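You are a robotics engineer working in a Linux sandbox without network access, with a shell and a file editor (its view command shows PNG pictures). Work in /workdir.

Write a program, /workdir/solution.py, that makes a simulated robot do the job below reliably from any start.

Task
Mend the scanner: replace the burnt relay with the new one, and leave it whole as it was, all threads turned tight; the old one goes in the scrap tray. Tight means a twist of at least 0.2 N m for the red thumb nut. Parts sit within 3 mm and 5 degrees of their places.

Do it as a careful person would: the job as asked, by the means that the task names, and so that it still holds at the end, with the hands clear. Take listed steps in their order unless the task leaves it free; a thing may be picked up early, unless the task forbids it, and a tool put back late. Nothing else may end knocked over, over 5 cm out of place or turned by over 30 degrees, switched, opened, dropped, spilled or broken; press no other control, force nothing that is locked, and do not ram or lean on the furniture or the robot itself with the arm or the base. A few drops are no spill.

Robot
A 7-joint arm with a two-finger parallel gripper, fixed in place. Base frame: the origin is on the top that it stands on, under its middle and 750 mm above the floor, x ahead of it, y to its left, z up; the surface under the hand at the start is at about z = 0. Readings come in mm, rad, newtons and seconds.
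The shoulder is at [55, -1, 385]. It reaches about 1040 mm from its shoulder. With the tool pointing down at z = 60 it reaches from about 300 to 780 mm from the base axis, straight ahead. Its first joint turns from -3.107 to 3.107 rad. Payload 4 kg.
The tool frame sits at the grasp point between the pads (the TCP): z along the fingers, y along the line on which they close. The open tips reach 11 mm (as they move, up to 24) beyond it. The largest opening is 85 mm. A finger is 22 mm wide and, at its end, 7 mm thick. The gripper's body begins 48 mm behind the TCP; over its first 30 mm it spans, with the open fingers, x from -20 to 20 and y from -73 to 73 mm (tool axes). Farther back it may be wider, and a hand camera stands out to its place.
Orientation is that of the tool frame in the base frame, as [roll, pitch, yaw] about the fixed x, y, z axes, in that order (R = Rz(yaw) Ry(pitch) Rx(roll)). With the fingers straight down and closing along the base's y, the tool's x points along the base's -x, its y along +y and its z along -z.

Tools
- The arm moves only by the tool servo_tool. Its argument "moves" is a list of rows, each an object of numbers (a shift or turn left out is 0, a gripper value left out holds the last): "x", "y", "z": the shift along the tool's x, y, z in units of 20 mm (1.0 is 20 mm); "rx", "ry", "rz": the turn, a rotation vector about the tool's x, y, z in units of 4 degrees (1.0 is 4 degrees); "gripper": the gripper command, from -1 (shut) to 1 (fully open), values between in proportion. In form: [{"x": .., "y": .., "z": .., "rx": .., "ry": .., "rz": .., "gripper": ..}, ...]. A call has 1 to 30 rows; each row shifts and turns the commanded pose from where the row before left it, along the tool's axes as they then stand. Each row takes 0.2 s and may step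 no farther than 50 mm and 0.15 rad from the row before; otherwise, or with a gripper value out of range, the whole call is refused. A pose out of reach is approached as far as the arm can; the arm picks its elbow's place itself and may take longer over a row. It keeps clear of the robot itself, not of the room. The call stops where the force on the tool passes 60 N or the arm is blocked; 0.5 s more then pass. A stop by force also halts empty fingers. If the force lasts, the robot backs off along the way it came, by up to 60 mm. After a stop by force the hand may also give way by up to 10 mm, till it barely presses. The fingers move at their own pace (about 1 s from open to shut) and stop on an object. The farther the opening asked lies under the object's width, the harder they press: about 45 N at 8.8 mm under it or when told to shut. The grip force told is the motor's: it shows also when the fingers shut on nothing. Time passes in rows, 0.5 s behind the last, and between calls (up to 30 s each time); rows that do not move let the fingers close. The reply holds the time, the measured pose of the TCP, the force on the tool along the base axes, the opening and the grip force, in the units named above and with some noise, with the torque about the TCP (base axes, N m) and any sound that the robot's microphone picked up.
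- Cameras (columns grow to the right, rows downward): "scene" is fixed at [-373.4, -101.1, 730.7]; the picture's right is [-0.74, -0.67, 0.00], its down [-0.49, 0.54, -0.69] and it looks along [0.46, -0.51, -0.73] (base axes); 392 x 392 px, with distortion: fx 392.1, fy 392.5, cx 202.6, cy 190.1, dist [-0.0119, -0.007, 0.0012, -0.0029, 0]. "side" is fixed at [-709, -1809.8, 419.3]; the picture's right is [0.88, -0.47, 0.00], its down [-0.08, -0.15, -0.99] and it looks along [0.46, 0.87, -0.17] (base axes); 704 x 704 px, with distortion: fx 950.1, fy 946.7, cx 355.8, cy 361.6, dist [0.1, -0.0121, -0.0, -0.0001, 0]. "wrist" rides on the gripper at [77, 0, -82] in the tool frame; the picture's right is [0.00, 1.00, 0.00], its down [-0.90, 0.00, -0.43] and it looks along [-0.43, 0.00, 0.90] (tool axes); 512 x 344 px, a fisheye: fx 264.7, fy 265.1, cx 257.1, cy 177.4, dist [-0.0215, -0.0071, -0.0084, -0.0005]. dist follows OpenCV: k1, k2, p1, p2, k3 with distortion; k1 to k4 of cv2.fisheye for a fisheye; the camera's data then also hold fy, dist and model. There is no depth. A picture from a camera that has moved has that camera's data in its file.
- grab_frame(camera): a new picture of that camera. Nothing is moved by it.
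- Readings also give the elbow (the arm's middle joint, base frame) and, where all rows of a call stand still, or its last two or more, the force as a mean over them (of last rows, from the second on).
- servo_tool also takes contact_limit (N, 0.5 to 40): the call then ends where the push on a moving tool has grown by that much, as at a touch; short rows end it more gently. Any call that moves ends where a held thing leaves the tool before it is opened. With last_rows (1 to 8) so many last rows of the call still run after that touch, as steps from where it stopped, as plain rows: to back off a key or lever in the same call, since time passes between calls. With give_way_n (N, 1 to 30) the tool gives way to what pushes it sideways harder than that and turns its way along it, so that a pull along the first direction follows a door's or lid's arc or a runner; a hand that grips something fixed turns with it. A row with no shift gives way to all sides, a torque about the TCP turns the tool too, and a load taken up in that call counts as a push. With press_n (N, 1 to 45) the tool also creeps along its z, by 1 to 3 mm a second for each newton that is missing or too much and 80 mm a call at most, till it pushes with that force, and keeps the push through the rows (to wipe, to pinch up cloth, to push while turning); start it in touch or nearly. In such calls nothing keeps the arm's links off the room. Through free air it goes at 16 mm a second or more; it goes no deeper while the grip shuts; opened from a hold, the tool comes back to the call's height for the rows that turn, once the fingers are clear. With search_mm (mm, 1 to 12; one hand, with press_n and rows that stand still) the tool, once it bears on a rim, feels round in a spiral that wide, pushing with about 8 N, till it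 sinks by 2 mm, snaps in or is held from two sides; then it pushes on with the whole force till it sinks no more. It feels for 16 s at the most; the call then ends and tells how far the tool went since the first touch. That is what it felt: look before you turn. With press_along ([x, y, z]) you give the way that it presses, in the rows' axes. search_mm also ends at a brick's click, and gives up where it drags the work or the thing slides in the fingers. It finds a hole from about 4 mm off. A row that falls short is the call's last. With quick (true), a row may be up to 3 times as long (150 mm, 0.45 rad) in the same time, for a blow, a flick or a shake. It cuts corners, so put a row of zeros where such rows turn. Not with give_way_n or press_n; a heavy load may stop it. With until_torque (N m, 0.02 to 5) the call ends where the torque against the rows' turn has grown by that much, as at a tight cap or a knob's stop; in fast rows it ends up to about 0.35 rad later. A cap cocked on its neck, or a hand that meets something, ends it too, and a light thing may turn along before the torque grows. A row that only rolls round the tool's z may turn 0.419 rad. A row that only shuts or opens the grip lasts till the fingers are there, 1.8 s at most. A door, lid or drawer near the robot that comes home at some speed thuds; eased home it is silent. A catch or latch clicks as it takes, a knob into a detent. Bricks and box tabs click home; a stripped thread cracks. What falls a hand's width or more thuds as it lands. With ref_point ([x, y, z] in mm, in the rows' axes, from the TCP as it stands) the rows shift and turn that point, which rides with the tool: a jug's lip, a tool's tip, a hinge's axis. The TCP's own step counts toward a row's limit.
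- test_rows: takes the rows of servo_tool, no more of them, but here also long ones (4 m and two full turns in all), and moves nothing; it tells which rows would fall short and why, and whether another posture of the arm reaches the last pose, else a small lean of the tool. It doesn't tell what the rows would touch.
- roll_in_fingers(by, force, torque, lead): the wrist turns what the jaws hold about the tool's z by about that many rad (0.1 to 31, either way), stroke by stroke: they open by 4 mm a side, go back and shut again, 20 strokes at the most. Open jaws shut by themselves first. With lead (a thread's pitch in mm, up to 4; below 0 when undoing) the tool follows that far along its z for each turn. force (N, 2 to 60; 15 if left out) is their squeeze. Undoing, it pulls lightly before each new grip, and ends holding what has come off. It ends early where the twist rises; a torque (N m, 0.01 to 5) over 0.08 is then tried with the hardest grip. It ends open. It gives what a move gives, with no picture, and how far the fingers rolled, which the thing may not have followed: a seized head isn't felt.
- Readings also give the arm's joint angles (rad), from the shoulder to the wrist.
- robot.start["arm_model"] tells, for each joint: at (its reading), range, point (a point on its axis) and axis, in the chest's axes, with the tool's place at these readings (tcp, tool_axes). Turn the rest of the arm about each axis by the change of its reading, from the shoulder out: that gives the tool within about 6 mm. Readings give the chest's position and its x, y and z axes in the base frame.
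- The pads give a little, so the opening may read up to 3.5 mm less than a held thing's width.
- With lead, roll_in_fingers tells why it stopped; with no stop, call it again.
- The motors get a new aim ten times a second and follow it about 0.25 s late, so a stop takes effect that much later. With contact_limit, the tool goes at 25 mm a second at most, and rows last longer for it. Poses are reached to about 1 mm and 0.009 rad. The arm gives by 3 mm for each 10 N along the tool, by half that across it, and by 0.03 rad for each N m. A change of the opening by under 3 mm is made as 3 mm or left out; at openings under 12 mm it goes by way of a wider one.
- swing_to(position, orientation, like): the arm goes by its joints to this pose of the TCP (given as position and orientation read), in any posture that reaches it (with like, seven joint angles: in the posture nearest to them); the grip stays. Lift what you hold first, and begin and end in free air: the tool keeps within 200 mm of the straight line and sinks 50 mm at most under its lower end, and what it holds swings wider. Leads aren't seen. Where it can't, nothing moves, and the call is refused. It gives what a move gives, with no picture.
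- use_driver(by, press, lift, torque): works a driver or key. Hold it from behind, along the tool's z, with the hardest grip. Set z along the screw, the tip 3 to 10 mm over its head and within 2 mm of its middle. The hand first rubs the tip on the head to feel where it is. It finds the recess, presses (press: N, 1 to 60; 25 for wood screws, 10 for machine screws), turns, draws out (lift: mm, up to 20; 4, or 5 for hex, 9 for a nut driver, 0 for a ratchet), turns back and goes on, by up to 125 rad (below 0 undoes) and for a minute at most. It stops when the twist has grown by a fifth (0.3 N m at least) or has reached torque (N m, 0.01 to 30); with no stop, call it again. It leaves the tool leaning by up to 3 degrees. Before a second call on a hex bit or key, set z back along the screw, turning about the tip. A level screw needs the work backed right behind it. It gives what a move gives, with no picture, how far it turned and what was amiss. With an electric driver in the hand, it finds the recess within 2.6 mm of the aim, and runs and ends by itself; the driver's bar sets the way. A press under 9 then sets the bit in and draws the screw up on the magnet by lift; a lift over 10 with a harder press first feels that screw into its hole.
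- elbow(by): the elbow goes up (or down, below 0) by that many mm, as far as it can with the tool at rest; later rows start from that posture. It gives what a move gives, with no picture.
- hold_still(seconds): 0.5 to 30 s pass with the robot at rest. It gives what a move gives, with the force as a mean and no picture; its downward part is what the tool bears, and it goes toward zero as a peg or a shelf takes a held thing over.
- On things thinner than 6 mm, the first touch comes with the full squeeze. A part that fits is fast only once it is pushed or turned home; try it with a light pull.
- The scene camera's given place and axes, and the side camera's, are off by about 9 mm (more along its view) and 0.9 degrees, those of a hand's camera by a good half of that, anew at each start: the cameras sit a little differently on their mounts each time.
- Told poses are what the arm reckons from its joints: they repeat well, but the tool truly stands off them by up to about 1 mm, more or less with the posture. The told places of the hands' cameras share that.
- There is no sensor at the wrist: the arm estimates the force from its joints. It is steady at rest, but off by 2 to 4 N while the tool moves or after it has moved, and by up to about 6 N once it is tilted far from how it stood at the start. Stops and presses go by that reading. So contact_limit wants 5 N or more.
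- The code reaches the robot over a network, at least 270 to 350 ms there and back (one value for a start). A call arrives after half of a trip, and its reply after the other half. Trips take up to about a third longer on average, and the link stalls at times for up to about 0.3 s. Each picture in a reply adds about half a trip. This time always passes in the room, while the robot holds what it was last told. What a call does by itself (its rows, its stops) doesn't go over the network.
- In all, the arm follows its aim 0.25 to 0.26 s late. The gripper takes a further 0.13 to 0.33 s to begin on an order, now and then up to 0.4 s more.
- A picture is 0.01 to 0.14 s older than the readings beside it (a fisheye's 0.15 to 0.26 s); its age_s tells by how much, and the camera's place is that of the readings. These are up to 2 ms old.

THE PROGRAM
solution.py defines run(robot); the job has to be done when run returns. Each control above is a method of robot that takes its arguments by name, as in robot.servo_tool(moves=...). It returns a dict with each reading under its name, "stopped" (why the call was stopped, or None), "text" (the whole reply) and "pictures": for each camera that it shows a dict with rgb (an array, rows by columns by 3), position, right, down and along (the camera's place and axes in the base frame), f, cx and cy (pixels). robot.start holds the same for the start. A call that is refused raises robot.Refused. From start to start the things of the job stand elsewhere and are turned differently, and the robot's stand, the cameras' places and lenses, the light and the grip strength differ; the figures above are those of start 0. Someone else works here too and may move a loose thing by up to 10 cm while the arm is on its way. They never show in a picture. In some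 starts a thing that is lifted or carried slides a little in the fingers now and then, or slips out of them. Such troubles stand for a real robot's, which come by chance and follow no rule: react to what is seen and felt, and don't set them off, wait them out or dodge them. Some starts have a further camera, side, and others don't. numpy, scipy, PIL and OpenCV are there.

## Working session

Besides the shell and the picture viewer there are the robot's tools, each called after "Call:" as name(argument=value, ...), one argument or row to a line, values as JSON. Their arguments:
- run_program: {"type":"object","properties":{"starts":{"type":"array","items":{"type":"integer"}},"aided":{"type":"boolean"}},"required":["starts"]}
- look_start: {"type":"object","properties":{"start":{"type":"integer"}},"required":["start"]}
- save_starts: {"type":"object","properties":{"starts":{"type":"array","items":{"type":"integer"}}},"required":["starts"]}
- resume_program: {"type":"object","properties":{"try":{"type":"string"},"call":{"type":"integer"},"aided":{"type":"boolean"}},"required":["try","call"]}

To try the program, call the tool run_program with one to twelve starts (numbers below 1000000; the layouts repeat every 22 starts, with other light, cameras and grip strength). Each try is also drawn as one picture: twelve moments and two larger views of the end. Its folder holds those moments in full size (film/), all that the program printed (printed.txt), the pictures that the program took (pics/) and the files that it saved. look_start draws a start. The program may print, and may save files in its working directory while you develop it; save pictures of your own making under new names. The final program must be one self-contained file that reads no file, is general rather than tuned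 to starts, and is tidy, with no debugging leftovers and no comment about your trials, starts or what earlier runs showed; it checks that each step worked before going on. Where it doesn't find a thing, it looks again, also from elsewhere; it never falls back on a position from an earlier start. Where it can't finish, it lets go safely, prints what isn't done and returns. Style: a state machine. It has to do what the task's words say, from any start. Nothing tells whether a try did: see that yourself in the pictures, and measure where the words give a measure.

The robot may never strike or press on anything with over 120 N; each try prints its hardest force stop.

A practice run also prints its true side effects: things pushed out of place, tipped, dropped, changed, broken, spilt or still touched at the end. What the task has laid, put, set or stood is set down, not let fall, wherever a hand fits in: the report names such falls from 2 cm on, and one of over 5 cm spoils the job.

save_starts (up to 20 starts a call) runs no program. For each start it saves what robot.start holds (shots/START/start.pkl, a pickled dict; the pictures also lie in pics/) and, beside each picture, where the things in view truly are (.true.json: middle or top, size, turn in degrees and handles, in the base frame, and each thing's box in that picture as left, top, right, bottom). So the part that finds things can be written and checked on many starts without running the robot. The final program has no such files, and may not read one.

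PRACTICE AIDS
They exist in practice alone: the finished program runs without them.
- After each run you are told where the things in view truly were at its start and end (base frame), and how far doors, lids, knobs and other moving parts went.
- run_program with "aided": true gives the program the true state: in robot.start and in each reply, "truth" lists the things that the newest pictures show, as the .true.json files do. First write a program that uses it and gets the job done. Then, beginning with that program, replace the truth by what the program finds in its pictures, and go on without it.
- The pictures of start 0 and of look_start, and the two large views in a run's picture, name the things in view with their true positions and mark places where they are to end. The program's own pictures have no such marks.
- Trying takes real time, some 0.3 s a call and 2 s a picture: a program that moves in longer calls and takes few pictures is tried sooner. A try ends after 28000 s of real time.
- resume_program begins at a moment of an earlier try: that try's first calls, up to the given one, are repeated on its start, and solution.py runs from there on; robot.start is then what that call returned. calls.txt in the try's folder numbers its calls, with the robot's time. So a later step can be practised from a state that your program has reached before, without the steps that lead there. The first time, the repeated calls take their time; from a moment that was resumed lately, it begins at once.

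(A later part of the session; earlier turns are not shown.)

```bash
cd /workdir; cat src/80_job.py
```

```text
# ---------------------------------------------------------------- the job

SURE = 0.55         # share of a shape's borders that a picture has to confirm
THREAD = 6.0        # turns, and mm, from the start of a post's thread to the nut's seat
TIGHT = 0.4         # N m
MOST_STEPS = 220


class Job:
    """A state machine: each state is a method that does one step, checks it and returns the next."""

    def __init__(self, robot):
        self.robot, self.arm = robot, Arm(robot)
        self.stand, self.wall = Thing('stand', STAND, np.eye(4)), Thing('wall', WALL)
        self.scanner, self.leaflet = Thing('scanner', CHASSIS), Thing('leaflet', LEAFLET)
        self.tray, self.holder = Thing('scrap tray', TRAY), Thing('relay holder', HOLDER)
        self.nuts = [Part(f'{name} thumb nut', NUT, NUT_KIND, flat(x, 0, 0, NUT_SEAT))
                     for name, x in zip(('first', 'second'), POSTS)]
        self.plates = [Part('shield plate', SHIELD, SHIELD_KIND, flat(0, 0, 0, 91)),
                       Part('driver board', DRIVER, DRIVER_KIND, flat(0, 0, 0, 71)),
                       Part('hold-down bar', BAR, BAR_KIND, flat(0, 0, 0, 55))]
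        self.relays = [Part('relay', BURNT_RELAY, RELAY_KIND, flat(x, 0, 0, SOCKET_FLOOR)) for x in SOCKETS]
        self.new = Part('new relay', GOOD_RELAY, RELAY_KIND, None)
        self.parts = self.plates + self.nuts + self.relays + [self.new]
        self.burnt = self.bench = self.part = None
        self.high_views, self.low_views, self.failed_grasps, self.laid_askew = [], [], [], []
        self.tight, self.regrip = set(self.nuts), False
        self.troubles = collections.Counter()

    def run(self):
        state, steps = self.choose, 0
        while state:
            steps += 1
            if steps == MOST_STEPS:
                state = self.give_up
            try:
                state = state()
            except (Trouble, ValueError, self.robot.Refused) as trouble:
                state = self.after_trouble(state, trouble)

    # What is known

    def things(self, *without):
        things = [self.stand, self.wall, self.scanner, self.leaflet, self.tray, self.holder]
        things += [part for part in self.parts if part.where != LOST]
        return [thing for thing in things if thing.place is not None and thing not in without]

    def room(self, *without):
        return Room(self.things(self.arm.load, *without))

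    def fitted(self):
        return [part for part in self.parts if part.where == FITTED]

    def opening_up(self):
        return self.burnt is None or self.burnt.where == FITTED

    def to_come_off(self):
        return [part for part in self.plates + self.nuts if part.where == FITTED and self.opening_up()]

    def put_scanner(self, place):
        self.scanner.place = place
        for part in self.fitted():
            part.place = place @ part.seat

    def scanner_shape(self, whole):
        """The scanner as it now is; unless whole, only the edges that have no play count."""
        shape = Shape().add(CHASSIS)
        for part in self.fitted():
            shape.add(part.shape, part.seat, part.shape is GOOD_RELAY or (whole and part.kind is not RELAY_KIND))
        return shape

    def visible_shape(self, part):
        """A part's shape, without the edges that do not show against the scanner's green board."""
        return DRIVER_ON_GREEN if part.shape is DRIVER and apart(part.place, self.scanner.place) < 30 else part.shape

    def spots_for(self, parts, *without):
        for margin in (16, 9, 4):
            laid = lay_out(self.bench, parts, self.things(self.arm.load, *without), self.scanner.middle, margin)
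            if laid is not None:
                return laid
        raise Trouble('no room on the bench')

    # Looking

    def travel(self, tool, *without):
        self.arm.travel(tool, self.room(*without))

    def look_from(self, point, height, twisted, degrees=0.0):
        """A view from over a point, or from the nearest pose that is clear."""
        room, around = self.room(), azimuth(point)
        for rise, share, out in itertools.product((0, 30, 60, 100, 150), (1, 0.5), (670, 620)):
            spot = ARM_AXIS + unit(around) * np.clip(radius(point), 290, out) + UP * (height + rise)
            tool = pose(spot, down(around + twisted * share, degrees))
            if strain(tool) < 0 and room.clearance([tool], self.arm.balls()) > 15:
                self.arm.travel(tool, room)
                return self.arm.look()
        raise Trouble('no clear place to look from')

    def overview(self, around, attempt):
        """Two views from high up that take in the bench; each attempt is from somewhere else."""
        aside = (0, 1, -1)[attempt % 3]
        return [self.look_from(ARM_AXIS + unit(around + 9 * aside) * out, 335, 30 * aside, 15) for out in (560, 330)]

    def could_lie(self, thing, others):
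        """A test of a thing's pose: before the leaflet and inside nothing else; a plate may hang over the edge."""
        room, overhang = Room(others), 30 if thing in self.plates else 6

        def allowed(place):
            if thing is self.leaflet:
                return apply(inverse(place), self.scanner.middle)[1] < -50
            before_leaflet = -apply(inverse(self.leaflet.place), apply(place, thing.shape.middle))[1]
            to_things, to_bench = room.gaps(place, thing.shape.balls)
            core = room.clearance([place], np.append(thing.shape.middle, 0)[None])
            return 0 < before_leaflet < 450 and core > 1 and to_things.min() > -6 and to_bench.min() > -overhang

        return allowed

    def spot(self, thing, views, centre, span, close=False):
        """Look for a thing in some views; tells whether it was found."""
        small = [part for part in self.nuts + [self.new] if part.where == LOOSE]
        others = self.things(thing, *(small if thing in self.plates else []))
        views, allowed = [view.behind(others) for view in views], self.could_lie(thing, others)
        rests, play = (tumbles(thing.shape), (10, 10, 112)) if close and thing.askew else (thing.rests, ())
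        found = {shape: locate(views, shape, rests, centre, span, allowed, *play, hunch=thing.place)
                 for shape in ((BURNT_RELAY, BURNT_ON_GREEN) if thing is self.burnt else (thing.shape,))}
        thing.shape = max(found, key=lambda shape: found[shape][1])
        place, quality = found[thing.shape]
        if quality < SURE - 0.1:
            return False
        # The dark sockets swallow a part of the burnt relay's outline.
        faint = thing.shape is BURNT_ON_GREEN and self.scanner.lies_under(apply(place, thing.shape.middle))
        if close and quality < SURE and not faint:
            return False
        if thing.shape is NUT:
            place = place @ flat(0, 0, bearing(place[2]) + 90)
        elif thing is not self.leaflet:
            place = facing_like(place, thing.place)
        thing.place = place
        if thing.askew and -6 < thing.bottom < 3.5:
            thing.place = shifted(place, -UP * thing.bottom)
        return True

    def look_closely(self, thing, point):
        """Measure a thing near a point from two sides or, if it may be askew, from four; tells whether it is there."""
        height = 170 if thing.where == LOST else thing.top + 90
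        if thing.askew:
            twists = np.copysign(1, twist(self.arm.tool)) * np.array([135, 45, -45, -135])
            views = [self.look_from(point + 60 * unit(azimuth(point) + twisted), height, twisted) for twisted in twists]
        else:
            first = np.copysign(50, twist(self.arm.tool))
            views = [self.look_from(point, height, twisted) for twisted in (first, -first)]
        return self.spot(thing, views, point, 130, close=True)

    def find(self, thing):
        """Bring a loose thing's place up to date, looking ever more widely."""
        last_seen, around = thing.place, azimuth(self.scanner.middle)
        if last_seen is not None and self.look_closely(thing, thing.middle):
            return
        for attempt, along in enumerate((0, -90, 90)):
            spotted = self.spot(thing, self.overview(around, attempt), ARM_AXIS + unit(around) * 500, 400)
            if spotted and self.look_closely(thing, thing.middle):
                return
            thing.place = last_seen
            if thing.where == LOST and self.look_closely(thing, apply(self.scanner.place, along * ALONG)):
                return
        if thing in self.parts:
            thing.where = LOST
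        raise Trouble(f'the {thing.name} is nowhere to be seen')

    def scanner_views(self):
        """Views of the scanner from above or, with a plate in the way, from beside it."""
        place, middle = self.scanner.place, self.scanner.middle
        along = wrap(bearing(place[:, 0]) - azimuth(middle), 180)
        if self.arm.load in self.plates:
            side = np.sign(apply(inverse(place), self.arm.tool[:3, 3])[1]) * 130 * place[:3, 1]
            points = [middle + side, middle - side]
            stations = [(point, wrap(bearing(place[:, 0]) - azimuth(point), 180)) for point in points]
        else:
            stations = [(middle, along), (middle, along - np.copysign(90, along))]
        for point, twisted in stations:
            yield self.look_from(point, 170, twisted)

    def measure_scanner(self, count=1):
        """Make sure where the scanner stands, from at least so many views; gives the views."""
        views, before = [], self.scanner.place
        for view in self.scanner_views():
            views.append(view.behind(self.things(self.scanner, *self.fitted())))
            place, quality = fit(views, self.scanner_shape(False), before, [3, 3, 0, 0, 0, 2])
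            moved = np.linalg.norm(apply(place, CHASSIS.corners) - apply(before, CHASSIS.corners), axis=1).max()
            if len(views) >= count and quality > SURE and moved < 1.5:
                if not self.arm.load:
                    self.put_scanner(place)
                return views
        if quality < SURE + 0.1 or moved > 3:
            place, quality = locate(views, self.scanner_shape(True), UPRIGHT, before[:3, 3], 160, hunch=place)
            if quality < SURE - 0.1:
                raise Trouble('the scanner is not where it was')
        self.put_scanner(facing_like(place, before))
        return views

    def height_over_seat(self, part, views):
        """How far a part stands over its seat, by the pictures; None unless they show it squarely there."""
        views = [view.behind([other for other in self.fitted() if other is not part]) for view in views]
        seat, play = self.scanner.place @ part.seat, [0, 0, 3, 0, 0, 0] if part in self.nuts else [1, 1, 3, 3, 3, 2]
        fits = [fit(views, self.visible_shape(part), shifted(seat, UP * rise), play) for rise in (0, 3, 6)]
        place, quality = max(fits, key=lambda found: found[1])
        shift, vector = difference(seat, place)
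        square = np.linalg.norm(shift[:2]) < 2.5 and np.linalg.norm(vector) < np.radians(3)
        return shift[2] if square and quality > SURE - 0.1 else None

    def measure_in_hand(self):
        """See how the held part sits in the fingers now; tells whether the picture shows it."""
        arm, part = self.arm, self.arm.load
        view, tool, shape = arm.look(), arm.tool, self.visible_shape(part)
        spin = 0 if part in self.nuts else 0.5

        def slid(place):
            return np.linalg.norm(apply(place, shape.middle) - part.middle)

        def likelihood(found):
            return found[1] - 0.014 * slid(found[0]) - 0.001 * angle_between(found[0][:3, 2], part.place[:3, 2])

        place, quality = fit([view], shape, part.place, [1, 0.5, 0, 0.3, 0.5, spin], tool[:3, :3])
        if quality < SURE + 0.1 or slid(place) > 1.5:
            starts = (tool @ pose((slide, 0, sink), turn([0, np.radians(tip), 0])) @ part.in_hand
                      for slide, sink, tip in itertools.product(range(-16, 17, 4), (-4, 0, 4, 8), (-14, -7, 0, 7, 14)))
            fits = (fit([view], shape, start, [4, 0.5, 3, 0.5, 5, spin], tool[:3, :3]) for start in starts)
            confirmed = [found for found in fits if found[1] > SURE + 0.05]
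            place, quality = max([(place, quality)] + confirmed, key=likelihood)
        if quality > SURE - 0.15:
            part.in_hand, part.place = inverse(tool) @ place, place
        return quality > SURE - 0.15

    def make_sure_of(self, thing):
        """One more look from where the hand is: the thing must not have been moved meanwhile."""
        fitted = self.fitted() if thing is self.scanner else []
        shape = self.scanner_shape(True) if fitted else thing.shape
        view = self.arm.look().behind(self.things(thing, *fitted))
        place, quality = fit([view], shape, thing.place, [2, 2, 0, 0, 0, 1])
        if quality < SURE - 0.2 or apart(place, thing.place) > 4:
            raise Trouble(f'the {thing.name} is no longer where it was')

    # Handling

    def tool_for(self, place):
        return off_the_base(place @ inverse(self.arm.load.in_hand), self.arm.load.height)

    def reach_for(self, part, tool, opening):
        """Bring the open fingers down round a part, feeling the way."""
        arm = self.arm
        self.travel(backed(tool, 50))
        arm.open(opening)
        self.make_sure_of(self.scanner if part.where == FITTED else part)
        if arm.lower(backed(tool, 4)) > 3:
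            raise Trouble(f'the fingers did not get down round the {part.name}')
        arm.steer(tool, 0.7)
        if part.where == LOOSE and part is not self.burnt:
            self.make_sure_of(part)

    def pick_up(self, part, grasp):
        """Take a loose part and lift it clear of what it lay on."""
        arm = self.arm
        self.failed_grasps.append(part.place @ grasp.tool)
        self.reach_for(part, part.place @ grasp.tool, grasp.opening)
        arm.take(part, grasp.width)
        on_scanner = part.top > 35 and apart(part.place, self.scanner.place) < 200
        if not arm.draw_up(arm.height + (POST_TOP + 8 - part.bottom if on_scanner else 15), 15):
            self.let_go(LOST)
            raise Trouble(f'the {part.name} is caught on something')
        self.failed_grasps.clear()

    def push_out(self, part):
        """Push a part into the open with the shut fingers, if there is a way."""
        arm = self.arm
        for start, end in pushes(self.bench, part, self.room(part))[:1]:
            arm.open(0)
            self.travel(shifted(start, 45 * UP))
            if arm.lower(start) < 3:
                arm.feel(end, 10)
            arm.draw_up(arm.height + 45, 15)
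        self.failed_grasps.clear()

    def has_failed(self, tool):
        """Whether a grasp like this one has just been tried in vain."""
        changes = (difference(failed, tool) for failed in self.failed_grasps)
        return any(np.linalg.norm(shift) < 3 and np.linalg.norm(vector) < 0.1 for shift, vector in changes)

    def straight_grasps(self, part):
< truncated lines 289-451 >
...s self.burnt:
                return self.scrap
            return self.lay_down if self.part.askew else self.park if self.opening_up() else self.mount
        if self.arm.wound_up:
            return self.unwind
        for self.part in sorted(self.parts, key=lambda part: part.where != LOST):
            if self.part.where == LOST:
                return self.search
            if self.part.where == LOOSE and self.part.askew:
                return self.set_right
        if self.opening_up():
            for self.part in self.nuts + self.plates:
                if self.part.where == FITTED:
                    return self.unscrew if self.part in self.nuts else self.lift_off
            self.part = self.burnt
            return self.lift_off if self.burnt else self.tell_burnt
        for self.part in [self.new] + self.plates[::-1] + self.nuts:
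            if self.part.where == LOOSE:
                return self.fetch
            if self.part in self.nuts and self.part not in self.tight:
                return self.screw_down
        self.part = None
        return self.inspect

    def unwind(self):
        """Rise into free air and swing the arm back into its usual posture, well away from the mast."""
        arm = self.arm
        arm.glide(line(arm.tool, at_height(arm.tool, max(arm.height, 180)), 30))
        arm.glide(line(arm.tool, arm.tool @ pose(axes=turn(UP * arm.joints[6] / 2)), 30))
        arm.glide(line(arm.tool, at_height(arm.tool, 300), 30))
        arm.swing(from_polar(min(azimuth(self.scanner.middle), azimuth(MAST) - 60), 430, 340, 0))
        if arm.wound_up:
            raise Trouble('the arm is still wound up')
        return self.choose

    def set_right(self):
        """See whether a part stands upright where it can be taken from above, and take it up if not."""
        part = self.part
        self.find(part)
        if part is not self.burnt and self.straight_grasps(part):
            part.askew, self.laid_askew = False, []
            return self.choose
        untried = (grasp for slack in (SLACK, SLACK / 2) for grasp in pinches(part, part.place, slack)
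                   if not self.has_failed(part.place @ grasp.tool))
        grasps = [grasp for grasp in untried if self.way_to(part.place @ grasp.tool, grasp.opening)]
        if not grasps:
            self.push_out(part)
            raise Trouble(f'the fingers could not get round the {part.name} where it lay')
        if part is self.burnt:
            self.pick_up(part, min(grasps, key=lambda grasp: awkwardness(part, part.place, grasp)))
        else:
            self.pick_up(part, self.plan_move(part, grasps)[0])
        return self.choose

    def lay_down(self):
        """Set the held part on the bench, as nearly upright as its grasp allows."""
        arm, part = self.arm, self.arm.load
        _, goal = self.plan_move(part, [Grasp(inverse(part.in_hand), arm.pinch, arm.pinch + SLACK)])
        self.leave_on_bench(goal)
        self.laid_askew.append(goal)
        return self.choose

    def unscrew(self):
        """Turn a nut until a light pull lifts it off its post."""
        arm, nut = self.arm, self.part
        self.measure_scanner()
        low, high = self.stroke_range(nut)
        self.reach_for(nut, self.over_nut(nut, (low + high) / 2, 0), nut.width + SLACK)
        self.tight.discard(nut)
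        turns = 0.0
        while turns < 2 * THREAD:
            step = (high - self.turn_back(nut, low, min(turns, THREAD))) / 360
            if step < 0.05 or self.stroke(nut, 360 * step, min(step, max(THREAD - turns, 0))):
                raise Trouble(f'the {nut.name} will not turn')
            turns += step
            if turns > THREAD - 0.5 and arm.draw_up(NUT_SEAT + THREAD + nut.height + 5, 8, step=1.5):
                nut.place = arm.tool @ inverse(upright_grasps(nut)[0].tool)
                arm.take(nut, nut.width)
                arm.draw_up(arm.height + 15, 10)
                return self.choose
        raise Trouble(f'the {nut.name} does not come off')

    def lift_off(self):
        """Lift a plate off the posts, or the burnt relay out of its socket."""
        arm, part = self.arm, self.part
        self.measure_scanner()
        room = self.room(self.scanner, *self.fitted())
        tools = [part.place @ grasp.tool for grasp in upright_grasps(part)]
        tool = min(tools, key=lambda tool: abs(twist(tool)) + 360 * (not room.admits(tool, part.width + SLACK)))
        self.reach_for(part, tool, part.width + SLACK)
        arm.take(part, part.width)
        clear = part.height + 8 + (POST_TOP if part in self.plates else self.relays[0].seat[2, 3] + 31)
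        if not arm.draw_up(clear, 15 if part in self.plates else 25):
            arm.lower(tool)
            self.let_go(FITTED)
            raise Trouble(f'the {part.name} is stuck')
        return self.choose

    def tell_burnt(self):
        """The burnt relay is the one that is not blue."""
        views = self.measure_scanner(2)
        rim = np.column_stack([rectangle(12.5, 22), np.full(4, 31)])
        blues = []
        for relay in self.relays:
            points = apply(relay.place, rim)
            colours = [view.colours(view.project(points)[None])[0][view.shows(points)] for view in views]
            blues.append(np.median(np.vstack(colours) @ BLUE))
        if min(blues) > 0.4 * sorted(blues)[1]:
            raise Trouble('no relay looks burnt')
        self.burnt = self.relays[int(np.argmin(blues))]
        self.burnt.name, self.new.seat = 'burnt relay', self.burnt.seat
        for relay in self.relays:
            relay.shape = BURNT_RELAY if relay is self.burnt else GOOD_RELAY
        return self.choose

    def park(self):
        """Lay the held part on the bench, leaving room for the plates that are still to come off."""
        part = self.arm.load
        parts = [other for other in self.parts if other is part or other in self.to_come_off()]
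        self.leave_on_bench(self.spots_for(parts)[parts.index(part)].place)
        return self.choose

    def scrap(self):
        """Set the burnt relay down in the scrap tray."""
        arm, relay, tray = self.arm, self.burnt, self.tray
        self.find(tray)
        around, out = azimuth(tray.middle), radius(tray.middle)
        for degrees, nearer in itertools.product((0, 15, 30), (0, 12, 24)):
            place = pose(axes=down(around, degrees)) @ relay.in_hand
            place = shifted(place, ARM_AXIS + unit(around) * (out - nearer) - apply(place, relay.shape.middle))
            place = shifted(place, UP * (4 - apply(place, relay.shape.corners)[:, 2].min()))
            if self.room(tray).admits(self.tool_for(place), relay.width + SLACK):
                break
        else:
            raise Trouble('the scrap tray is out of reach')
        if not self.set_down(place):
            raise Trouble("the burnt relay is not borne at the height of the tray's floor")
        self.make_sure_of(tray)
        self.let_go(SCRAPPED)
        arm.follow(line(arm.tool, shifted(arm.tool, UP * 45), 20))
        return self.choose

    def fetch(self):
        """Pick a part up from the bench to mount it."""
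        part = self.part
        grasps = self.straight_grasps(part) if self.look_closely(part, part.middle) else []
        if not grasps:
            part.askew = True
            return self.set_right

        def wrist_turn(grasp):
            seated = abs(twist(self.scanner.place @ part.seat @ grasp.tool))
            return abs(twist(part.place @ grasp.tool)) + 2 * seated * (part in self.plates)

        self.pick_up(part, min(grasps, key=wrist_turn))
        return self.choose

    def mount(self):
        """Put the held part over the posts, or into the socket, and lower it to its seat."""
        arm, part = self.arm, self.arm.load
        is_nut, is_relay = part in self.nuts, part is self.new
        self.measure_scanner()
        room = self.room(self.scanner, *self.fitted())

        def wrist_turn(spin):
            tool = self.tool_for(self.scanner.place @ part.seat @ flat(0, 0, spin))
            kept = 0 if is_nut or is_relay or spin == 0 else 180
            return abs(twist(tool)) + kept + 720 * (not room.admits(tool, part.width + SLACK))

        spin = min(part.kind.spins, key=wrist_turn)
        seat = self.scanner.place @ part.seat @ flat(0, 0, spin, THREAD if is_nut else 0)
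        entry = SOCKET_RIM if is_relay else POST_TOP
        self.travel(self.tool_for(at_height(seat, entry + (35 if is_relay else 20))))
        if not self.measure_in_hand():
            raise Trouble(f'the {part.name} sits oddly in the fingers')
        if arm.lower(self.tool_for(at_height(seat, entry + 8))) > 3:
            raise Trouble(f'the {part.name} met something on its way down')
        arm.steer(self.tool_for(at_height(seat, entry + 5)), 0.6)
        arm.steer(self.tool_for(at_height(seat, entry + 2.5)), 0.3)
        left = arm.lower(self.tool_for(at_height(seat, entry - 5)), step=2.5)
        if is_relay:
            home = arm.press(22)
            if not home:
                arm.wiggle_in(25, 4)
                home = 'snap' in arm.reply['text'] or arm.press(22)
        else:
            if left > 3:
                arm.wiggle_in(7, 3)
            for _ in range(2):
                if arm.lower(at_height(arm.tool, self.tool_for(seat)[2, 3]), beyond=4) < 2:
                    break
                arm.wiggle_in(7, 2)
        self.measure_in_hand()
        if not (is_relay and home) and (part.place[2, 3] > seat[2, 3] + 2 or apart(part.place, seat) > 2.5):
            raise Trouble(f'the {part.name} did not go down to its seat')
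        self.let_go(FITTED)
        self.put_scanner(self.scanner.place)
        return self.screw_down if is_nut else self.check_seat

    def check_seat(self):
        """See that the part just put in sits at its height."""
        part = self.part
        self.arm.follow(line(self.arm.tool, shifted(self.arm.tool, UP * 30), 15))
        over = self.height_over_seat(part, self.measure_scanner(2))
        if over is None or over > 2.4:
            part.where = LOST
            raise Trouble(f'the {part.name} is not seen on its seat')
        return self.choose

    def screw_down(self):
        """Run a nut down its thread and tighten it."""
        arm, nut = self.arm, self.part
        at_hand = apart(arm.tool, nut.place) < 5 and arm.height < NUT_SEAT + THREAD + nut.height + 5
        if not at_hand:
            self.measure_scanner()
        low, high = self.stroke_range(nut)
        if not at_hand:
            self.reach_for(nut, self.over_nut(nut, (low + high) / 2, 2.5), nut.width + SLACK)
        turns, tight = 0.0, False
        while turns < THREAD + 4 and not tight:
            step = (self.turn_back(nut, high, 2.5) - low) / 360
            turns += max(step, 0.1)
            if self.stroke(nut, -360 * step, -step - 0.5, until_torque=0.3) or turns > THREAD + 2:
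                self.turn_back(nut, (low + high) / 2, 1.5)
                tight = arm.twist_tight(TIGHT)
        arm.open(nut.width + SLACK)
        arm.follow(line(arm.tool, shifted(arm.tool, UP * 30), 15))
        over = self.height_over_seat(nut, self.measure_scanner(2))
        if over is None:
            nut.where = LOST
            raise Trouble(f'the {nut.name} is not seen on its post')
        if tight and over > 4.5:
            return self.unscrew
        if not tight or over > 1:
            raise Trouble(f'the {nut.name} is not tight yet')
        self.tight.add(nut)
        return self.choose

    def search(self):
        """Find a part that got away; a nut may have stayed on its post and the burnt relay may lie in the tray."""
        part = self.part
        part.askew, self.laid_askew = True, []
        self.find(part)
        part.where = LOOSE
        if part in self.nuts and apart(part.place, self.scanner.place @ part.seat) < 3 and part.bottom > NUT_SEAT - 4:
            part.where, part.askew = FITTED, False
            self.put_scanner(self.scanner.place)
        elif part is self.burnt and self.tray.place is not None and part.bottom < 10:
            if (np.abs(apply(inverse(self.tray.place), part.middle)[:2]) < 47).all():
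                part.where = SCRAPPED
        return self.choose

    def inspect(self):
        """Take a last look at the closed scanner and leave the hand clear above it."""
        views = self.measure_scanner(2)
        for self.part in self.nuts:
            over = self.height_over_seat(self.part, views)
            if over is None or over > 1.5:
                self.tight.discard(self.part)
                raise Trouble(f'the {self.part.name} is not down on the shield plate')
        self.travel(at_height(self.arm.tool, 250))
        print('Done: the new relay is in, the scanner is closed and the burnt relay is in the scrap tray.')
        return None

    def after_trouble(self, state, trouble):
        print(f'{state.__name__}: {trouble}')
        if state in (self.give_up, self.withdraw):
            return self.withdraw if state == self.give_up else self.report
        key = state.__name__, self.part
        self.troubles[key] += 1
        self.regrip = state == self.mount and self.troubles[key] % 2 == 0
        return self.give_up if self.troubles[key] > 5 or self.troubles.total() > 30 else self.back_off

    def back_off(self):
        """Get clear of whatever went wrong, then go on from what is known."""
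        arm = self.arm
        if not arm.load and self.part and arm.opening < self.part.width + SLACK - 3:
            arm.open(self.part.width + SLACK)
        over_scanner = self.scanner.place is not None and apart(arm.tool, self.scanner.place) < 110
        if arm.height < 200:
            arm.draw_up(max(arm.height + 20, 150 * over_scanner), 15)
        return self.park if self.regrip and arm.load else self.choose

    def give_up(self):
        """Lay what is held on a free spot."""
        if self.arm.load:
            self.arm.draw_up(self.arm.height + 40, 15)
            self.park()
        return self.withdraw

    def withdraw(self):
        """Lower whatever is still held until it is borne, let go and lift the hand clear."""
        arm = self.arm
        if arm.load:
            arm.lower(at_height(arm.tool, 10))
            self.let_go(LOOSE)
        arm.open(max(arm.opening, 45))
        arm.draw_up(max(arm.height, 200), 15)
        return self.report

    def report(self):
        undone = [f'the {part.name} is not in the scanner' for part in [self.new] + self.plates + self.nuts
                  if part.where != FITTED]
        undone += [f'the {nut.name} is not tight' for nut in self.nuts if nut.where == FITTED and nut not in self.tight]
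        if self.burnt is None or self.burnt.where != SCRAPPED:
            undone.append('the burnt relay is not in the scrap tray')
        print('Not finished: ' + '; '.join(undone or ['the last check failed']) + '.')
        return None


def run(robot):
    Job(robot).run()
```

```bash
cd /workdir; cat src/60_arm.py; cat src/10_head.py
```

```text
# ---------------------------------------------------------------- moving

SHOULDER = ARM_AXIS + 385 * UP
UPPER_ARM, FOREARM, WRIST = 421.0, 314.0, 310.0
NEAREST_WRIST = 243.0
ELBOW_ROOM = 30.0
TWIST_LIMIT = 160.0
SLACK = 14.0    # how much wider than a part the fingers open for it


class Trouble(Exception):
    """A step did not work."""


def polar(tool):
    """A tool pose as azimuth, radius, height, the wrist's twist, and its swing about x and y."""
    axis = np.cross(-UP, tool[:3, 2])
    size = np.linalg.norm(axis)
    swing = axis / max(size, 1e-9) * np.arctan2(size, -tool[2, 2])
    around, heading = azimuth(tool[:3, 3]), bearing(turn(-swing) @ tool[:3, 0])
    return np.array([around, radius(tool[:3, 3]), tool[2, 3], wrap(heading - around), swing[0], swing[1]])


def from_polar(around, out, height, twisted, swing_x=0.0, swing_y=0.0):
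    return pose(ARM_AXIS + unit(around) * out + UP * height, turn([swing_x, swing_y, 0]) @ down(around + twisted))


def twist(tool):
    return polar(tool)[3]


def lean(tool):
    return angle_between(tool[:3, 2], -UP)


def way_out(tool):
    """The steepest way up that runs along the pads."""
    way = UP - tool[2, 1] * tool[:3, 1]
    return way / np.linalg.norm(way)


def backed(tool, distance):
    return shifted(tool, way_out(tool) * distance)


def strain(tool):
    """How far a pose lies beyond the arm's reach or the wrist's bend; below 0 it can be taken."""
    wrist = apply(tool, -UP * WRIST) - SHOULDER
    span = np.linalg.norm(wrist)
    cosine = (FOREARM ** 2 + span ** 2 - UPPER_ARM ** 2) / (2 * FOREARM * span)
    pitch = np.arcsin(wrist[2] / span) - np.arccos(np.clip(cosine, -1, 1))
    bend = angle_between(unit(bearing(wrist)) * np.cos(pitch) + UP * np.sin(pitch), tool[:3, 2])
    return max(244 - span, span - 716, bend - 112)


def off_the_base(tool, pivot):
    """The pose, leant about a point so far beyond the TCP if the elbow could not bend that close in."""
    short = max(0.0, NEAREST_WRIST - radius(tool[:3, 3]))
    point = pose(apply(tool, UP * pivot))
    return point @ pose(axes=turn(unit(azimuth(tool[:3, 3]) + 90) * short / WRIST)) @ inverse(point) @ tool


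def difference(start, end):
    """The shift and the turn vector from one pose to another, in the axes of the first."""
    step = inverse(start) @ end
    return step[:3, 3], turn_vector(step[:3, :3])


def rows_along(path):
    steps = (difference(start, end) for start, end in zip(path, path[1:]))
    return [dict(zip(('x', 'y', 'z', 'rx', 'ry', 'rz'), map(float, [*shift / 20, *np.degrees(vector) / 4])))
            for shift, vector in steps]


def grip_row(opening):
    return {'gripper': float(np.clip(opening / 42.5 - 1, -1, 1))}


def line(start, end, step):
    shift, vector = difference(start, end)
    count = int(max(np.linalg.norm(shift) / step, np.linalg.norm(vector) / 0.1)) + 1
    return [start @ pose(shift * share, turn(vector * share)) for share in np.linspace(0, 1, count + 1)]


def sweep(corners, pace=1.0):
    """Poses through corners given in polar terms, slowing down at each."""
    path = [from_polar(*corners[0])]
    for start, end in zip(corners, corners[1:]):
        change = np.abs(end - start)
        length = np.linalg.norm([np.radians(change[0]) * max(start[1], end[1]), change[1], change[2]])
        angle = np.radians(abs(end[0] + end[3] - start[0] - start[3])) + np.linalg.norm(change[4:])
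        strides = max(length / 42, angle / 0.14) / pace
        if strides > 0.01:
            count = int(strides + 2.9)
            paces = np.minimum(np.minimum(np.arange(count), np.arange(count)[::-1]) * 0.35 + 0.35, 1)
            path += [from_polar(*(start + (end - start) * share)) for share in np.cumsum(paces) / paces.sum()]
    return path


@functools.cache
def hand_balls(opening):
    """Balls (x, y, z, radius) that fill the hand, in the tool frame."""
    half, tip = opening / 2, finger_reach(opening)
    balls = [(0, 0, -72, 24), (0, 0, -105, 42), (0, 0, -145, 42), (0, 0, -190, 46), (0, 0, -245, 48),
             (0, 0, -WRIST, 60), (85, 0, -103, 22), (60, 0, -120, 20), (-40, 0, -112, 25)]
    for side in (-1, 1):
        balls += [(x, side * (half + 3.5), tip - back, 3.5) for x in (-8, 0, 8) for back in (3, 13, 23, 33)]
        balls += [(0, side * (43 + half / 4), z, 20) for z in (-68, -90)]
        balls += [(0, side * (half + 15), tip - 49, 15), (68, side * 25, -160, 25)]
    return np.array(balls, float)


class Room:
    """What the hand has to keep clear of."""

    def __init__(self, things):
        solids = solids_of(things).solids
        self.normals = np.vstack([normals for normals, _ in solids])
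        self.offsets = np.concatenate([offsets for _, offsets in solids])
        self.firsts = np.cumsum([0] + [len(offsets) for _, offsets in solids[:-1]])

    def gaps(self, tool, balls):
        """Each ball's distance to the nearest thing, and to the bench."""
        points = apply(tool, balls[:, :3])
        distances = np.maximum.reduceat(points @ self.normals.T - self.offsets, self.firsts, axis=1).min(1)
        return distances - balls[:, 3], points[:, 2] - balls[:, 3]

    def clearance(self, path, balls):
        return min(np.min(self.gaps(tool, balls)) for tool in path)

    def fits(self, tool, opening, margin=8.0):
        """Whether the hand has room to come down to a pose; the fingers may pass closer than the rest."""
        balls = hand_balls(opening)
        finger = balls[:, 3] < 5
        for rise in (0, 15, 30, 60, 100, 160):
            to_things, to_bench = self.gaps(shifted(backed(tool, min(rise, 50)), max(rise - 50, 0) * UP), balls)
            if (to_things < np.where(finger, margin / 4, margin)).any() or (to_bench[~finger] < margin).any():
                return False
        return True

    def admits(self, tool, opening, margin=8.0):
        """Whether the arm reaches a pose and the hand fits in there."""
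        reached = abs(twist(tool)) <= TWIST_LIMIT and max(strain(tool), strain(shifted(tool, 70 * UP))) <= 0
        return reached and self.fits(tool, opening, margin)


class Linkage:
    """The arm's joints; left to itself, the arm turns them as little as it can."""

    def __init__(self, start):
        model, chest = start['arm_model'], pose(start['chest position'], np.transpose(start['chest axes']))
        self.angles, self.limits = np.array(model['at']), np.transpose(model['range'])
        self.points, self.axes = apply(chest, model['point']), model['axis'] @ chest[:3, :3].T
        self.tool = chest @ pose(model['tcp'], np.transpose(model['tool_axes']))

    def posture(self, joints):
        """The tool's pose, and a point and the axis of each joint."""
        link, points, axes = np.eye(4), [], []
        for point, axis, turned in zip(self.points, self.axes, turn(self.axes * (joints - self.angles)[:, None])):
            points.append(apply(link, point))
            axes.append(link[:3, :3] @ axis)
            link = link @ pose(point - turned @ point, turned)
        return link @ self.tool, np.array(points), np.array(axes)

    def forearms(self, joints, path):
        """Balls that fill the elbow and the forearm, at each pose of a path."""
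        for target in path:
            for _ in range(2):
                tool, points, axes = self.posture(joints)
                slopes = np.vstack([np.cross(axes, tool[:3, 3] - points).T / 1000, axes.T])
                miss = np.append((target - tool)[:3, 3] / 1000, turn_vector(target[:3, :3] @ tool[:3, :3].T))
                wanted = joints + np.linalg.lstsq(slopes, miss, rcond=0.003)[0]
                free = np.clip(wanted, *self.limits) == wanted
                joints = joints + np.linalg.lstsq(slopes * free, miss, rcond=0.003)[0]
            yield np.column_stack([[points[3], points[3:5].mean(0)], [95, 85]])


class Arm:
    """The robot's controls; every move is reckoned from the measured pose."""

    def __init__(self, robot):
        self.robot, self.linkage = robot, Linkage(robot.start)
        self.mount, self.backdrop = np.zeros(6), None
        self.load, self.pinch = None, 0.0
        self._note(robot.start)

    def _note(self, reply):
        self.reply, self.opening, self.joints = reply, reply['opening'], np.array(reply['joint angles'])
        self.tool = pose(reply['position'], Rotation.from_euler('xyz', reply['orientation']).as_matrix())
        if self.load:
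            self.load.place = self.tool @ self.load.in_hand
            if self.opening < self.pinch - 5 or 'left the tool' in (reply['stopped'] or ''):
                part, self.load = self.load, None
                part.where = LOST
                raise Trouble(f'the {part.name} slipped out of the fingers')

    @property
    def height(self):
        return self.tool[2, 3]

    @property
    def wound_up(self):
        """Whether the wrist is bent over backward."""
        return self.joints[5] < 0

    @property
    def behind_mast(self):
        """Whether the arm reaches out on the far side of the stand's mast."""
        return min(np.degrees(self.joints[0]), azimuth(self.tool[:3, 3]) + 10) > azimuth(MAST)

    def view(self, picture):
        return View(picture, self.tool, self.opening, self.mount)

    def look(self):
        return self.view(self.robot.grab_frame(camera='wrist')['pictures']['wrist'])

    def run(self, rows, **options):
        """Run rows; tells whether something stopped them."""
        for first in range(0, len(rows), 30):
            self._note(self.robot.servo_tool(moves=rows[first:first + 30], **options))
            if self.reply['stopped']:
                return True
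        return False

    def raise_elbow(self, tolerance=0.45):
        if abs(self.joints[2]) > tolerance:
            self._note(self.robot.elbow(by=300))

    def elbow_gaps(self, path):
        """The room between the elbow and the backdrop at each pose of a path."""
        if self.backdrop is None:
            return [np.inf] * len(path)
        return [self.backdrop.gaps(np.eye(4), balls)[0].min() for balls in self.linkage.forearms(self.joints, path)]

    @property
    def cramped(self):
        return self.elbow_gaps([self.tool])[0] < ELBOW_ROOM + 8

    def glide(self, path):
        """Go along a path, raising the elbow where it needs that; tells whether something stopped the arm."""
        for _ in range(6):
            gaps = self.elbow_gaps(path)
            count = next((count for count, gap in enumerate(gaps) if gap < min(ELBOW_ROOM, gaps[0] - 4)), len(path))
            stopped = self.run(rows_along(path[:count]))
            if stopped or count == len(path):
                return stopped
            self.raise_elbow(0)
            path = [self.tool] + path[count:]
        raise Trouble('no room for the elbow')

    def follow(self, path):
        if self.glide(path):
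            raise Trouble(f"the arm was stopped: {self.reply['stopped']}")

    def can_follow(self, path):
        rows = rows_along(path[:-1:len(path) // 29 + 1] + path[-1:])
        try:
            return 'fall short' not in self.robot.test_rows(moves=rows)['text']
        except self.robot.Refused:
            return False

    def balls(self):
        balls = hand_balls(self.opening)
        if self.load:
            points = apply(self.load.in_hand, self.load.shape.balls[:, :3])
            balls = np.vstack([balls, np.pad(points, ((0, 0), (0, 1)))])
        return balls

    def route(self, start, end, room, balls):
        """The lowest clear way up, round and down to a pose, else a sloping one, else None."""
        first, last = polar(start), polar(end)
        if start is self.tool and abs(first[3]) > 150:
            first[3] -= 360 * round((first[3] - np.degrees(self.joints[6])) / 360)
        if apart(start, end) < 6 and np.linalg.norm(difference(start, end)[1]) < 0.06:
            return sweep([first, last])
        needed = min(12.0, room.clearance([shifted(start, UP * 60), shifted(end, UP * 60)], balls) - 1)
        bearable = max(0.0, strain(start) + 3)
        low, high = sorted((first[2], last[2]))
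        for height in [*high + np.array([0, 15, 30, 50, 75, 100, 130, 170, 220, 280]), *np.arange(high - 30, low, -30)]:
            over = [np.array([*corner[:2], max(height, corner[2]), *corner[3:]]) for corner in (first, last)]
            midway = (over[0] + over[1]) / 2 * [1, 0, 1, 0, 0, 0] + [0, 450, 0, 0, 0, 0]
            for corners in (over, [over[0], midway, over[1]]):
                across = sweep(corners, 0.33)
                if max(map(strain, across)) < bearable and room.clearance(across, balls) >= needed:
                    return sweep([first, *corners, last])
        return None

    def travel(self, target, room):
        path = self.route(self.tool, target, room, self.balls())
        if path is None:
            raise Trouble('no clear way')
        self.follow(path)
        if np.linalg.norm(difference(self.tool, target)[0]) > 12:
            raise Trouble('the arm fell short of its aim')
        self.raise_elbow()

    def swing(self, target):
        """Go by the joints to a pose, with the elbow up and the wrist bent the usual way."""
        angles = Rotation.from_matrix(target[:3, :3]).as_euler('xyz')
        posture = [float(np.radians(azimuth(target[:3, 3]))), 0.5, 0.0, 1.6, 0.0, 1.1, 0.0]
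        self._note(self.robot.swing_to(position=target[:3, 3].tolist(), orientation=angles.tolist(), like=posture))

    def steer(self, target, within=0.35):
        """Close the last gap to a pose in free air."""
        for _ in range(4):
            shift, vector = difference(self.tool, target)
            if np.linalg.norm(shift[:2]) < within and abs(shift[2]) < 1 and np.linalg.norm(vector) < within / 70:
                break
            self.follow(line(self.tool, target, 10))

    def feel(self, target, limit=6.0, step=5.0):
        """Go straight to a pose until something is touched; tells whether it was."""
        return self.run(rows_along(line(self.tool, target, step)), contact_limit=limit)

    def lower(self, target, limit=6.0, beyond=0.0, step=5.0):
        """Go down to a pose, or a little beyond to find what bears there; gives the height left over."""
        for _ in range(4):
            before = self.height
            touched = self.feel(shifted(target, -UP * beyond), limit, step)
            if not touched or self.height < target[2, 3] + 1.5 or self.height > before - 1.5:
                break
        return self.height - target[2, 3]

    def draw_up(self, height, limit, step=5.0):
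        """Lift straight to a height unless something holds back; tells whether it got there."""
        for _ in range(4):
            before = self.height
            if not self.feel(at_height(self.tool, height), limit, step):
                return True
            if self.height < before + 1.5:
                break
        return False

    def wiggle_in(self, force, reach):
        self.run([{}] * 3, press_n=force, search_mm=reach)

    def press(self, force):
        """Push along the tool; tells whether something snapped in."""
        self.run([{}] * 8, press_n=force)
        return 'snap' in self.reply['text']

    def open(self, opening):
        self.load = None
        if abs(self.opening - opening) > 3:
            self.run([grip_row(opening)])

    def take(self, part, width):
        """Shut the fingers on a part and make sure that they hold something of its width."""
        self.run([grip_row(0)])
        if not -4.5 < self.opening - width < 3:
            found = self.opening
            self.open(width + SLACK)
            raise Trouble(f'the fingers shut to {found:.0f} mm on the {part.name}')
        part.where, part.in_hand = HELD, inverse(self.tool) @ part.place
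        self.load, self.pinch = part, self.opening

    def roll(self, degrees, rise=0.0):
        """Rows that turn the tool about its axis, anticlockwise from above, while it rises."""
        count = int(abs(degrees) / 23.9) + 1
        return [{'rz': float(-degrees / count / 4), 'z': float(-rise / count / 20)}] * count

    def twist_tight(self, torque):
        """Turn what is between the fingers clockwise; tells whether its twist rose to the torque."""
        self._note(self.robot.roll_in_fingers(by=2.0, force=20, torque=torque, lead=1.0))
        return 'rose to the torque' in self.reply['text']


"""Replace the burnt relay of the scanner and close the scanner again.

Lengths are in mm, forces in N, headings and leans in degrees.  A pose is a
4 x 4 matrix in the base frame unless its name says otherwise.
"""
import collections
import copy
import functools
import itertools

import cv2
import numpy as np
from scipy.spatial.transform import Rotation


# ---------------------------------------------------------------- geometry

ALONG, ACROSS, UP = np.eye(3)
ARM_AXIS = np.array([60.0, 0.0, 0.0])


def pose(position=(0, 0, 0), axes=np.eye(3)):
    matrix = np.eye(4)
    matrix[:3, :3], matrix[:3, 3] = axes, position
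    return matrix


def turn(vector):
    return Rotation.from_rotvec(vector).as_matrix()


def turn_vector(axes):
    return Rotation.from_matrix(axes).as_rotvec()


def flat(x, y, heading=0.0, z=0.0):
    """An upright pose."""
    return pose((x, y, z), turn(UP * np.radians(heading)))


def down(heading, lean=0.0):
    """Tool axes with the camera side toward heading; a lean swings the fingers that way too."""
    return turn(UP * np.radians(heading)) @ np.diag([1.0, -1.0, -1.0]) @ turn([0, np.radians(lean), 0])


def shifted(matrix, shift):
    return pose(matrix[:3, 3] + shift, matrix[:3, :3])


def at_height(matrix, z):
    return shifted(matrix, UP * (z - matrix[2, 3]))


def apply(matrix, points):
    return np.asarray(points, float) @ matrix[:3, :3].T + matrix[:3, 3]


def inverse(matrix):
    return pose(-matrix[:3, 3] @ matrix[:3, :3], matrix[:3, :3].T)


def unit(heading):
    return np.array([np.cos(np.radians(heading)), np.sin(np.radians(heading)), 0.0])


def bearing(vector):
    return np.degrees(np.arctan2(vector[1], vector[0]))


def wrap(angle, period=360.0):
    return (angle + period / 2) % period - period / 2


def azimuth(point):
    return bearing(point[:2] - ARM_AXIS[:2])


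def radius(point):
    return np.hypot(point[..., 0] - ARM_AXIS[0], point[..., 1] - ARM_AXIS[1])


def apart(a, b):
    """Level distance between two poses."""
    return np.linalg.norm(a[:2, 3] - b[:2, 3])


def facing_like(place, before):
    """Of a pose and its half turn, the one that is turned less from an earlier pose."""
    return place @ flat(0, 0, 180) if before is not None and place[:3, 0] @ before[:3, 0] < 0 else place


def angle_between(a, b):
    return np.degrees(np.arccos(np.clip(a @ b, -1, 1)))


def finger_reach(opening):
    """How far the finger tips stand beyond the TCP."""
    return np.sqrt(57.15 ** 2 - (opening / 2 - 5.3) ** 2) - 33.15
```

```bash
cd /workdir; sed -n 286,455p src/80_job.py; grep -n "MAST\|STAND" src/30_models.py; grep -n -A8 "^STAND\|^MAST" src/30_models.py
```

```text
        return any(np.linalg.norm(shift) < 3 and np.linalg.norm(vector) < 0.1 for shift, vector in changes)

    def straight_grasps(self, part):
        """The grasps from straight above that the hand has room for, if a part stands upright on the bench."""
        if part.place[2, 2] < 0.99 or part.place[2, 3] > 2.5:
            return []
        room = self.room(part)
        return [grasp for grasp in upright_grasps(part) if room.admits(part.place @ grasp.tool, grasp.opening)]

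    def way_to(self, tool, opening):
        """The empty hand's way into a grasp, or None if there is no room for it."""
        arm, room = self.arm, self.room()
        path = room.admits(tool, opening) and arm.route(arm.tool, backed(tool, 50), room, arm.balls())
        return path + [tool] if path else None

    def plan_move(self, part, grasps):
        """The best grasp and release on a part's way to upright that the arm can follow."""
        arm, room, reserved = self.arm, self.room(part), self.spots_for(self.to_come_off(), part)
        options = moves(self.bench, part, grasps, self.things(part), reserved, self.laid_askew)
        for grasp, goal in itertools.islice(options, 200):
            take, put = part.place @ grasp.tool, goal @ grasp.tool
            there = [arm.tool] if arm.load else self.way_to(take, grasp.opening)
            onward = arm.route(shifted(take, UP * 45), shifted(put, UP * 45), room, hand_balls(grasp.opening))
            if onward and arm.can_follow(there + onward + [put]):
                return grasp, goal
        raise Trouble(f'no way to set the {part.name} upright')

    def set_down(self, place, borne=True):
        """Carry the held part to a pose and lower it; tells whether it got there and, if it should be, is borne."""
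        arm = self.arm
        self.travel(shifted(self.tool_for(place), UP * 45))
        for _ in range(2):
            doubt = 4 if arm.load is not self.burnt and self.measure_in_hand() else 9
            if -doubt - 3 < arm.lower(self.tool_for(place), 5, beyond=(doubt + 5) * borne) < doubt:
                return True
        return False

    def let_go(self, where):
        arm, part = self.arm, self.arm.load
        opening = arm.pinch + SLACK + 1
        dip = -lowest_tip(arm.tool, opening)
        if dip > 1:
            arm.follow(line(arm.tool, shifted(arm.tool, UP * dip), 10))
        arm.open(opening)
        part.where = where

    def leave_on_bench(self, place):
        arm, part = self.arm, self.arm.load
        laid = Thing(part.name, part.shape, place)
        if not self.set_down(place, laid.bottom < 1):
            self.bench.rule_out(laid)
            raise Trouble(f'the {part.name} is not borne at the height of the bench')
        self.let_go(LOOSE)
        part.place = pose((*part.place[:2, 3], place[2, 3]), place[:3, :3])
        arm.follow(line(arm.tool, backed(arm.tool, 45), 20))

    def stroke_range(self, nut):
        """The wrist's twists between which the hand and the arm are clear over a nut."""
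        room = self.room(self.scanner, *self.fitted())
        runs = itertools.groupby(range(-130, 131, 10),
                                 lambda twisted: room.admits(self.over_nut(nut, twisted, 0), nut.width + SLACK, 10))
        twists = max((list(run) for clear, run in runs if clear), key=len, default=[])
        spare = sum(self.troubles[state, nut] for state in ('unscrew', 'screw_down'))
        twists = twists[spare:len(twists) - spare]
        while len(twists) > 3:
            low, high = twists[0], twists[-1]
            stroke = [self.over_nut(nut, twisted, 0) for twisted in twists[len(twists) // 2::-1] + twists]
            approach = sweep([polar(self.arm.tool), polar(stroke[0])])
            gaps = self.arm.elbow_gaps(approach + stroke)[len(approach):]
            if min(gaps) > ELBOW_ROOM and self.arm.can_follow(approach + stroke):
                return low, high
            twists = twists[1:-1]
        raise Trouble(f'no room to turn the {nut.name}')

    def over_nut(self, nut, twisted, rise):
        seat = (self.scanner.place @ nut.seat)[:3, 3]
        return off_the_base(from_polar(azimuth(seat), radius(seat), seat[2] + nut.height + rise, twisted), 15)

    def stroke(self, nut, degrees, rise, **options):
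        """Pinch a nut and turn it; tells whether the turn was stopped."""
        stopped = self.arm.run([grip_row(nut.width - 10)] + self.arm.roll(degrees, rise), **options)
        if abs(self.arm.opening - nut.width) > 4:
            raise Trouble(f'the fingers missed the {nut.name}')
        return stopped

    def turn_back(self, nut, twisted, rise):
        """Let go of a nut and turn the open fingers to a twist, or as far as the arm allows; gives the twist."""
        arm, degrees = self.arm, twisted - twist(self.arm.tool)
        if arm.cramped:
            arm.open(nut.width + SLACK)
            arm.raise_elbow()
        if arm.run([grip_row(nut.width + SLACK)] + arm.roll(degrees)):
            twisted = twist(arm.tool) - np.copysign(30, degrees)
        if arm.cramped:
            arm.raise_elbow()
        arm.steer(self.over_nut(nut, twisted, rise), 0.7)
        return twisted

    # States

    def come_round_mast(self):
        """Draw the hand in over the shoulder, where it can pass the mast, and reach out on the other side."""
        arm, behind, before = self.arm, azimuth(MAST) + 35, azimuth(MAST) - 73
        for corner in ((behind, 260, 480, 20), (behind, 50, 500, 0), (before, 50, 500, 0), (before, 260, 480, 0),
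                       (before, 430, 340, 0)):
            arm.follow(sweep([polar(arm.tool), np.array([*corner, 0, 0])], 0.6))
        arm.raise_elbow()
        if arm.behind_mast:
            raise Trouble('the arm is still behind the mast')
        return self.choose

    def find_scanner(self):
        """Find the scanner, first in the fixed cameras, and learn on it how the hand's camera sits."""
        arm, shape, attempt = self.arm, self.scanner_shape(True), self.troubles['find_scanner', None]
        cameras = sorted(self.robot.start['pictures'], key=lambda camera: camera != 'scene')
        camera = cameras[attempt % len(cameras)]
        picture = self.robot.grab_frame(camera=camera)['pictures'][camera]
        hint, quality = locate([arm.view(picture) if camera == 'wrist' else View(picture)], shape, UPRIGHT,
                               ARM_AXIS, 600, lambda place: 200 < radius(place[:3, 3]) < 750)
        if quality < 0.3:
            raise Trouble(f'the {camera} camera does not show the scanner')
        self.high_views = self.overview(azimuth(hint[:3, 3]), attempt)
        levels = [flat(0, 0, 0, z) for z in (-14, 0, 14)]
        place, quality = locate(self.high_views[1:], shape, levels, hint[:3, 3], 150, rise=10, hunch=hint)
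        if quality < 0.35:
            raise Trouble('the hand camera does not show the scanner')
        # The scanner stands on the bench, so its seeming height is an error of the camera's place.
        mount = np.append(-place[2, 3] * self.high_views[1].told[2, :3], np.zeros(3))
        place = at_height(place, 0)
        self.put_scanner(place)
        self.low_views = [self.look_from(place[:3, 3], 180, twisted) for twisted in (-135, -45, 45, 135)]
        views = self.low_views + self.high_views
        # The edges of the board and of the base run side by side, so a single fit could take one for the other.
        starts = (place @ flat(x, y) for x, y in itertools.product((0, -8, 8), repeat=2))
        mount, place, _ = max((fit_mount(views, shape, start, mount) for start in starts), key=lambda found: found[2])
        mount, place, quality = fit_mount(views, shape, place, mount)
        if quality < SURE + 0.1:
            raise Trouble('the views of the scanner disagree')
        arm.mount = mount
        self.put_scanner(place)
        return self.survey

    def survey(self):
        """Find the other things and map the free bench."""
        around, attempt = azimuth(self.scanner.middle), self.troubles['survey', None]
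        views = self.overview(around, attempt) if attempt else self.high_views
        middle = ARM_AXIS + unit(around) * 500
        if not self.spot(self.leaflet, views, self.scanner.middle, 450):
            raise Trouble('the leaflet is not to be seen')
        self.wall.place = self.leaflet.place
        self.arm.backdrop = Room([self.leaflet, self.wall])
        for thing in (self.tray, self.holder, self.new):
            self.spot(thing, views, middle, 400)
        edge = front_edge(views, self.leaflet.place, self.things(self.stand, self.wall))
        self.bench = Bench(views + self.low_views, self.leaflet.place, edge, self.things())
        return self.choose

    def choose(self):
        """Pick the next step from where the parts are."""
        if self.bench is None:
            if self.arm.behind_mast:
                return self.come_round_mast
            return self.find_scanner if self.scanner.place is None or not self.arm.mount.any() else self.survey
        if self.arm.load:
            self.part = self.arm.load
            if self.part is self.burnt:
                return self.scrap
            return self.lay_down if self.part.askew else self.park if self.opening_up() else self.mount
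        if self.arm.wound_up:
            return self.unwind
8:MAST = np.array([-50.0, 168.0])     # of the robot's own stand
77:STAND = Shape().block(rectangle(230, 357, 15, 43.5), 0, 104).block(circle(64, *MAST, 8), 0, 1200)
78:STAND.block(circle(120, 60, 0, 8), 0, 450)
8:MAST = np.array([-50.0, 168.0])     # of the robot's own stand
9-
10-
11-def chassis_shape():
12-    shape = Shape().block(rectangle(236, 126), 0, 14.4).block(rectangle(220, 110), 14.4, 22.6)
13-    shape.mark(rectangle(220, 110), 22.6, GREEN)
14-    for x in POSTS:
15-        shape.block(circle(13, x, sides=6), 22.6, 55).block(circle(6, x, sides=6), 55, POST_TOP)
16-    for x in SOCKETS:
--
77:STAND = Shape().block(rectangle(230, 357, 15, 43.5), 0, 104).block(circle(64, *MAST, 8), 0, 1200)
78:STAND.block(circle(120, 60, 0, 8), 0, 450)
79-WALL = Shape().block(rectangle(3000, 100, 0, 290), 0, 1200)
80-
81-
82-def resting(shape, roll, pitch=0.0):
83-    """A shape's pose on the bench after a turn about x and then y, with its middle over the origin."""
84-    axes = Rotation.from_euler('xy', [roll, pitch], degrees=True).as_matrix()
85-    shift = -axes @ shape.middle
86-    return pose((*shift[:2], -(shape.corners @ axes[2]).min()), axes)
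```

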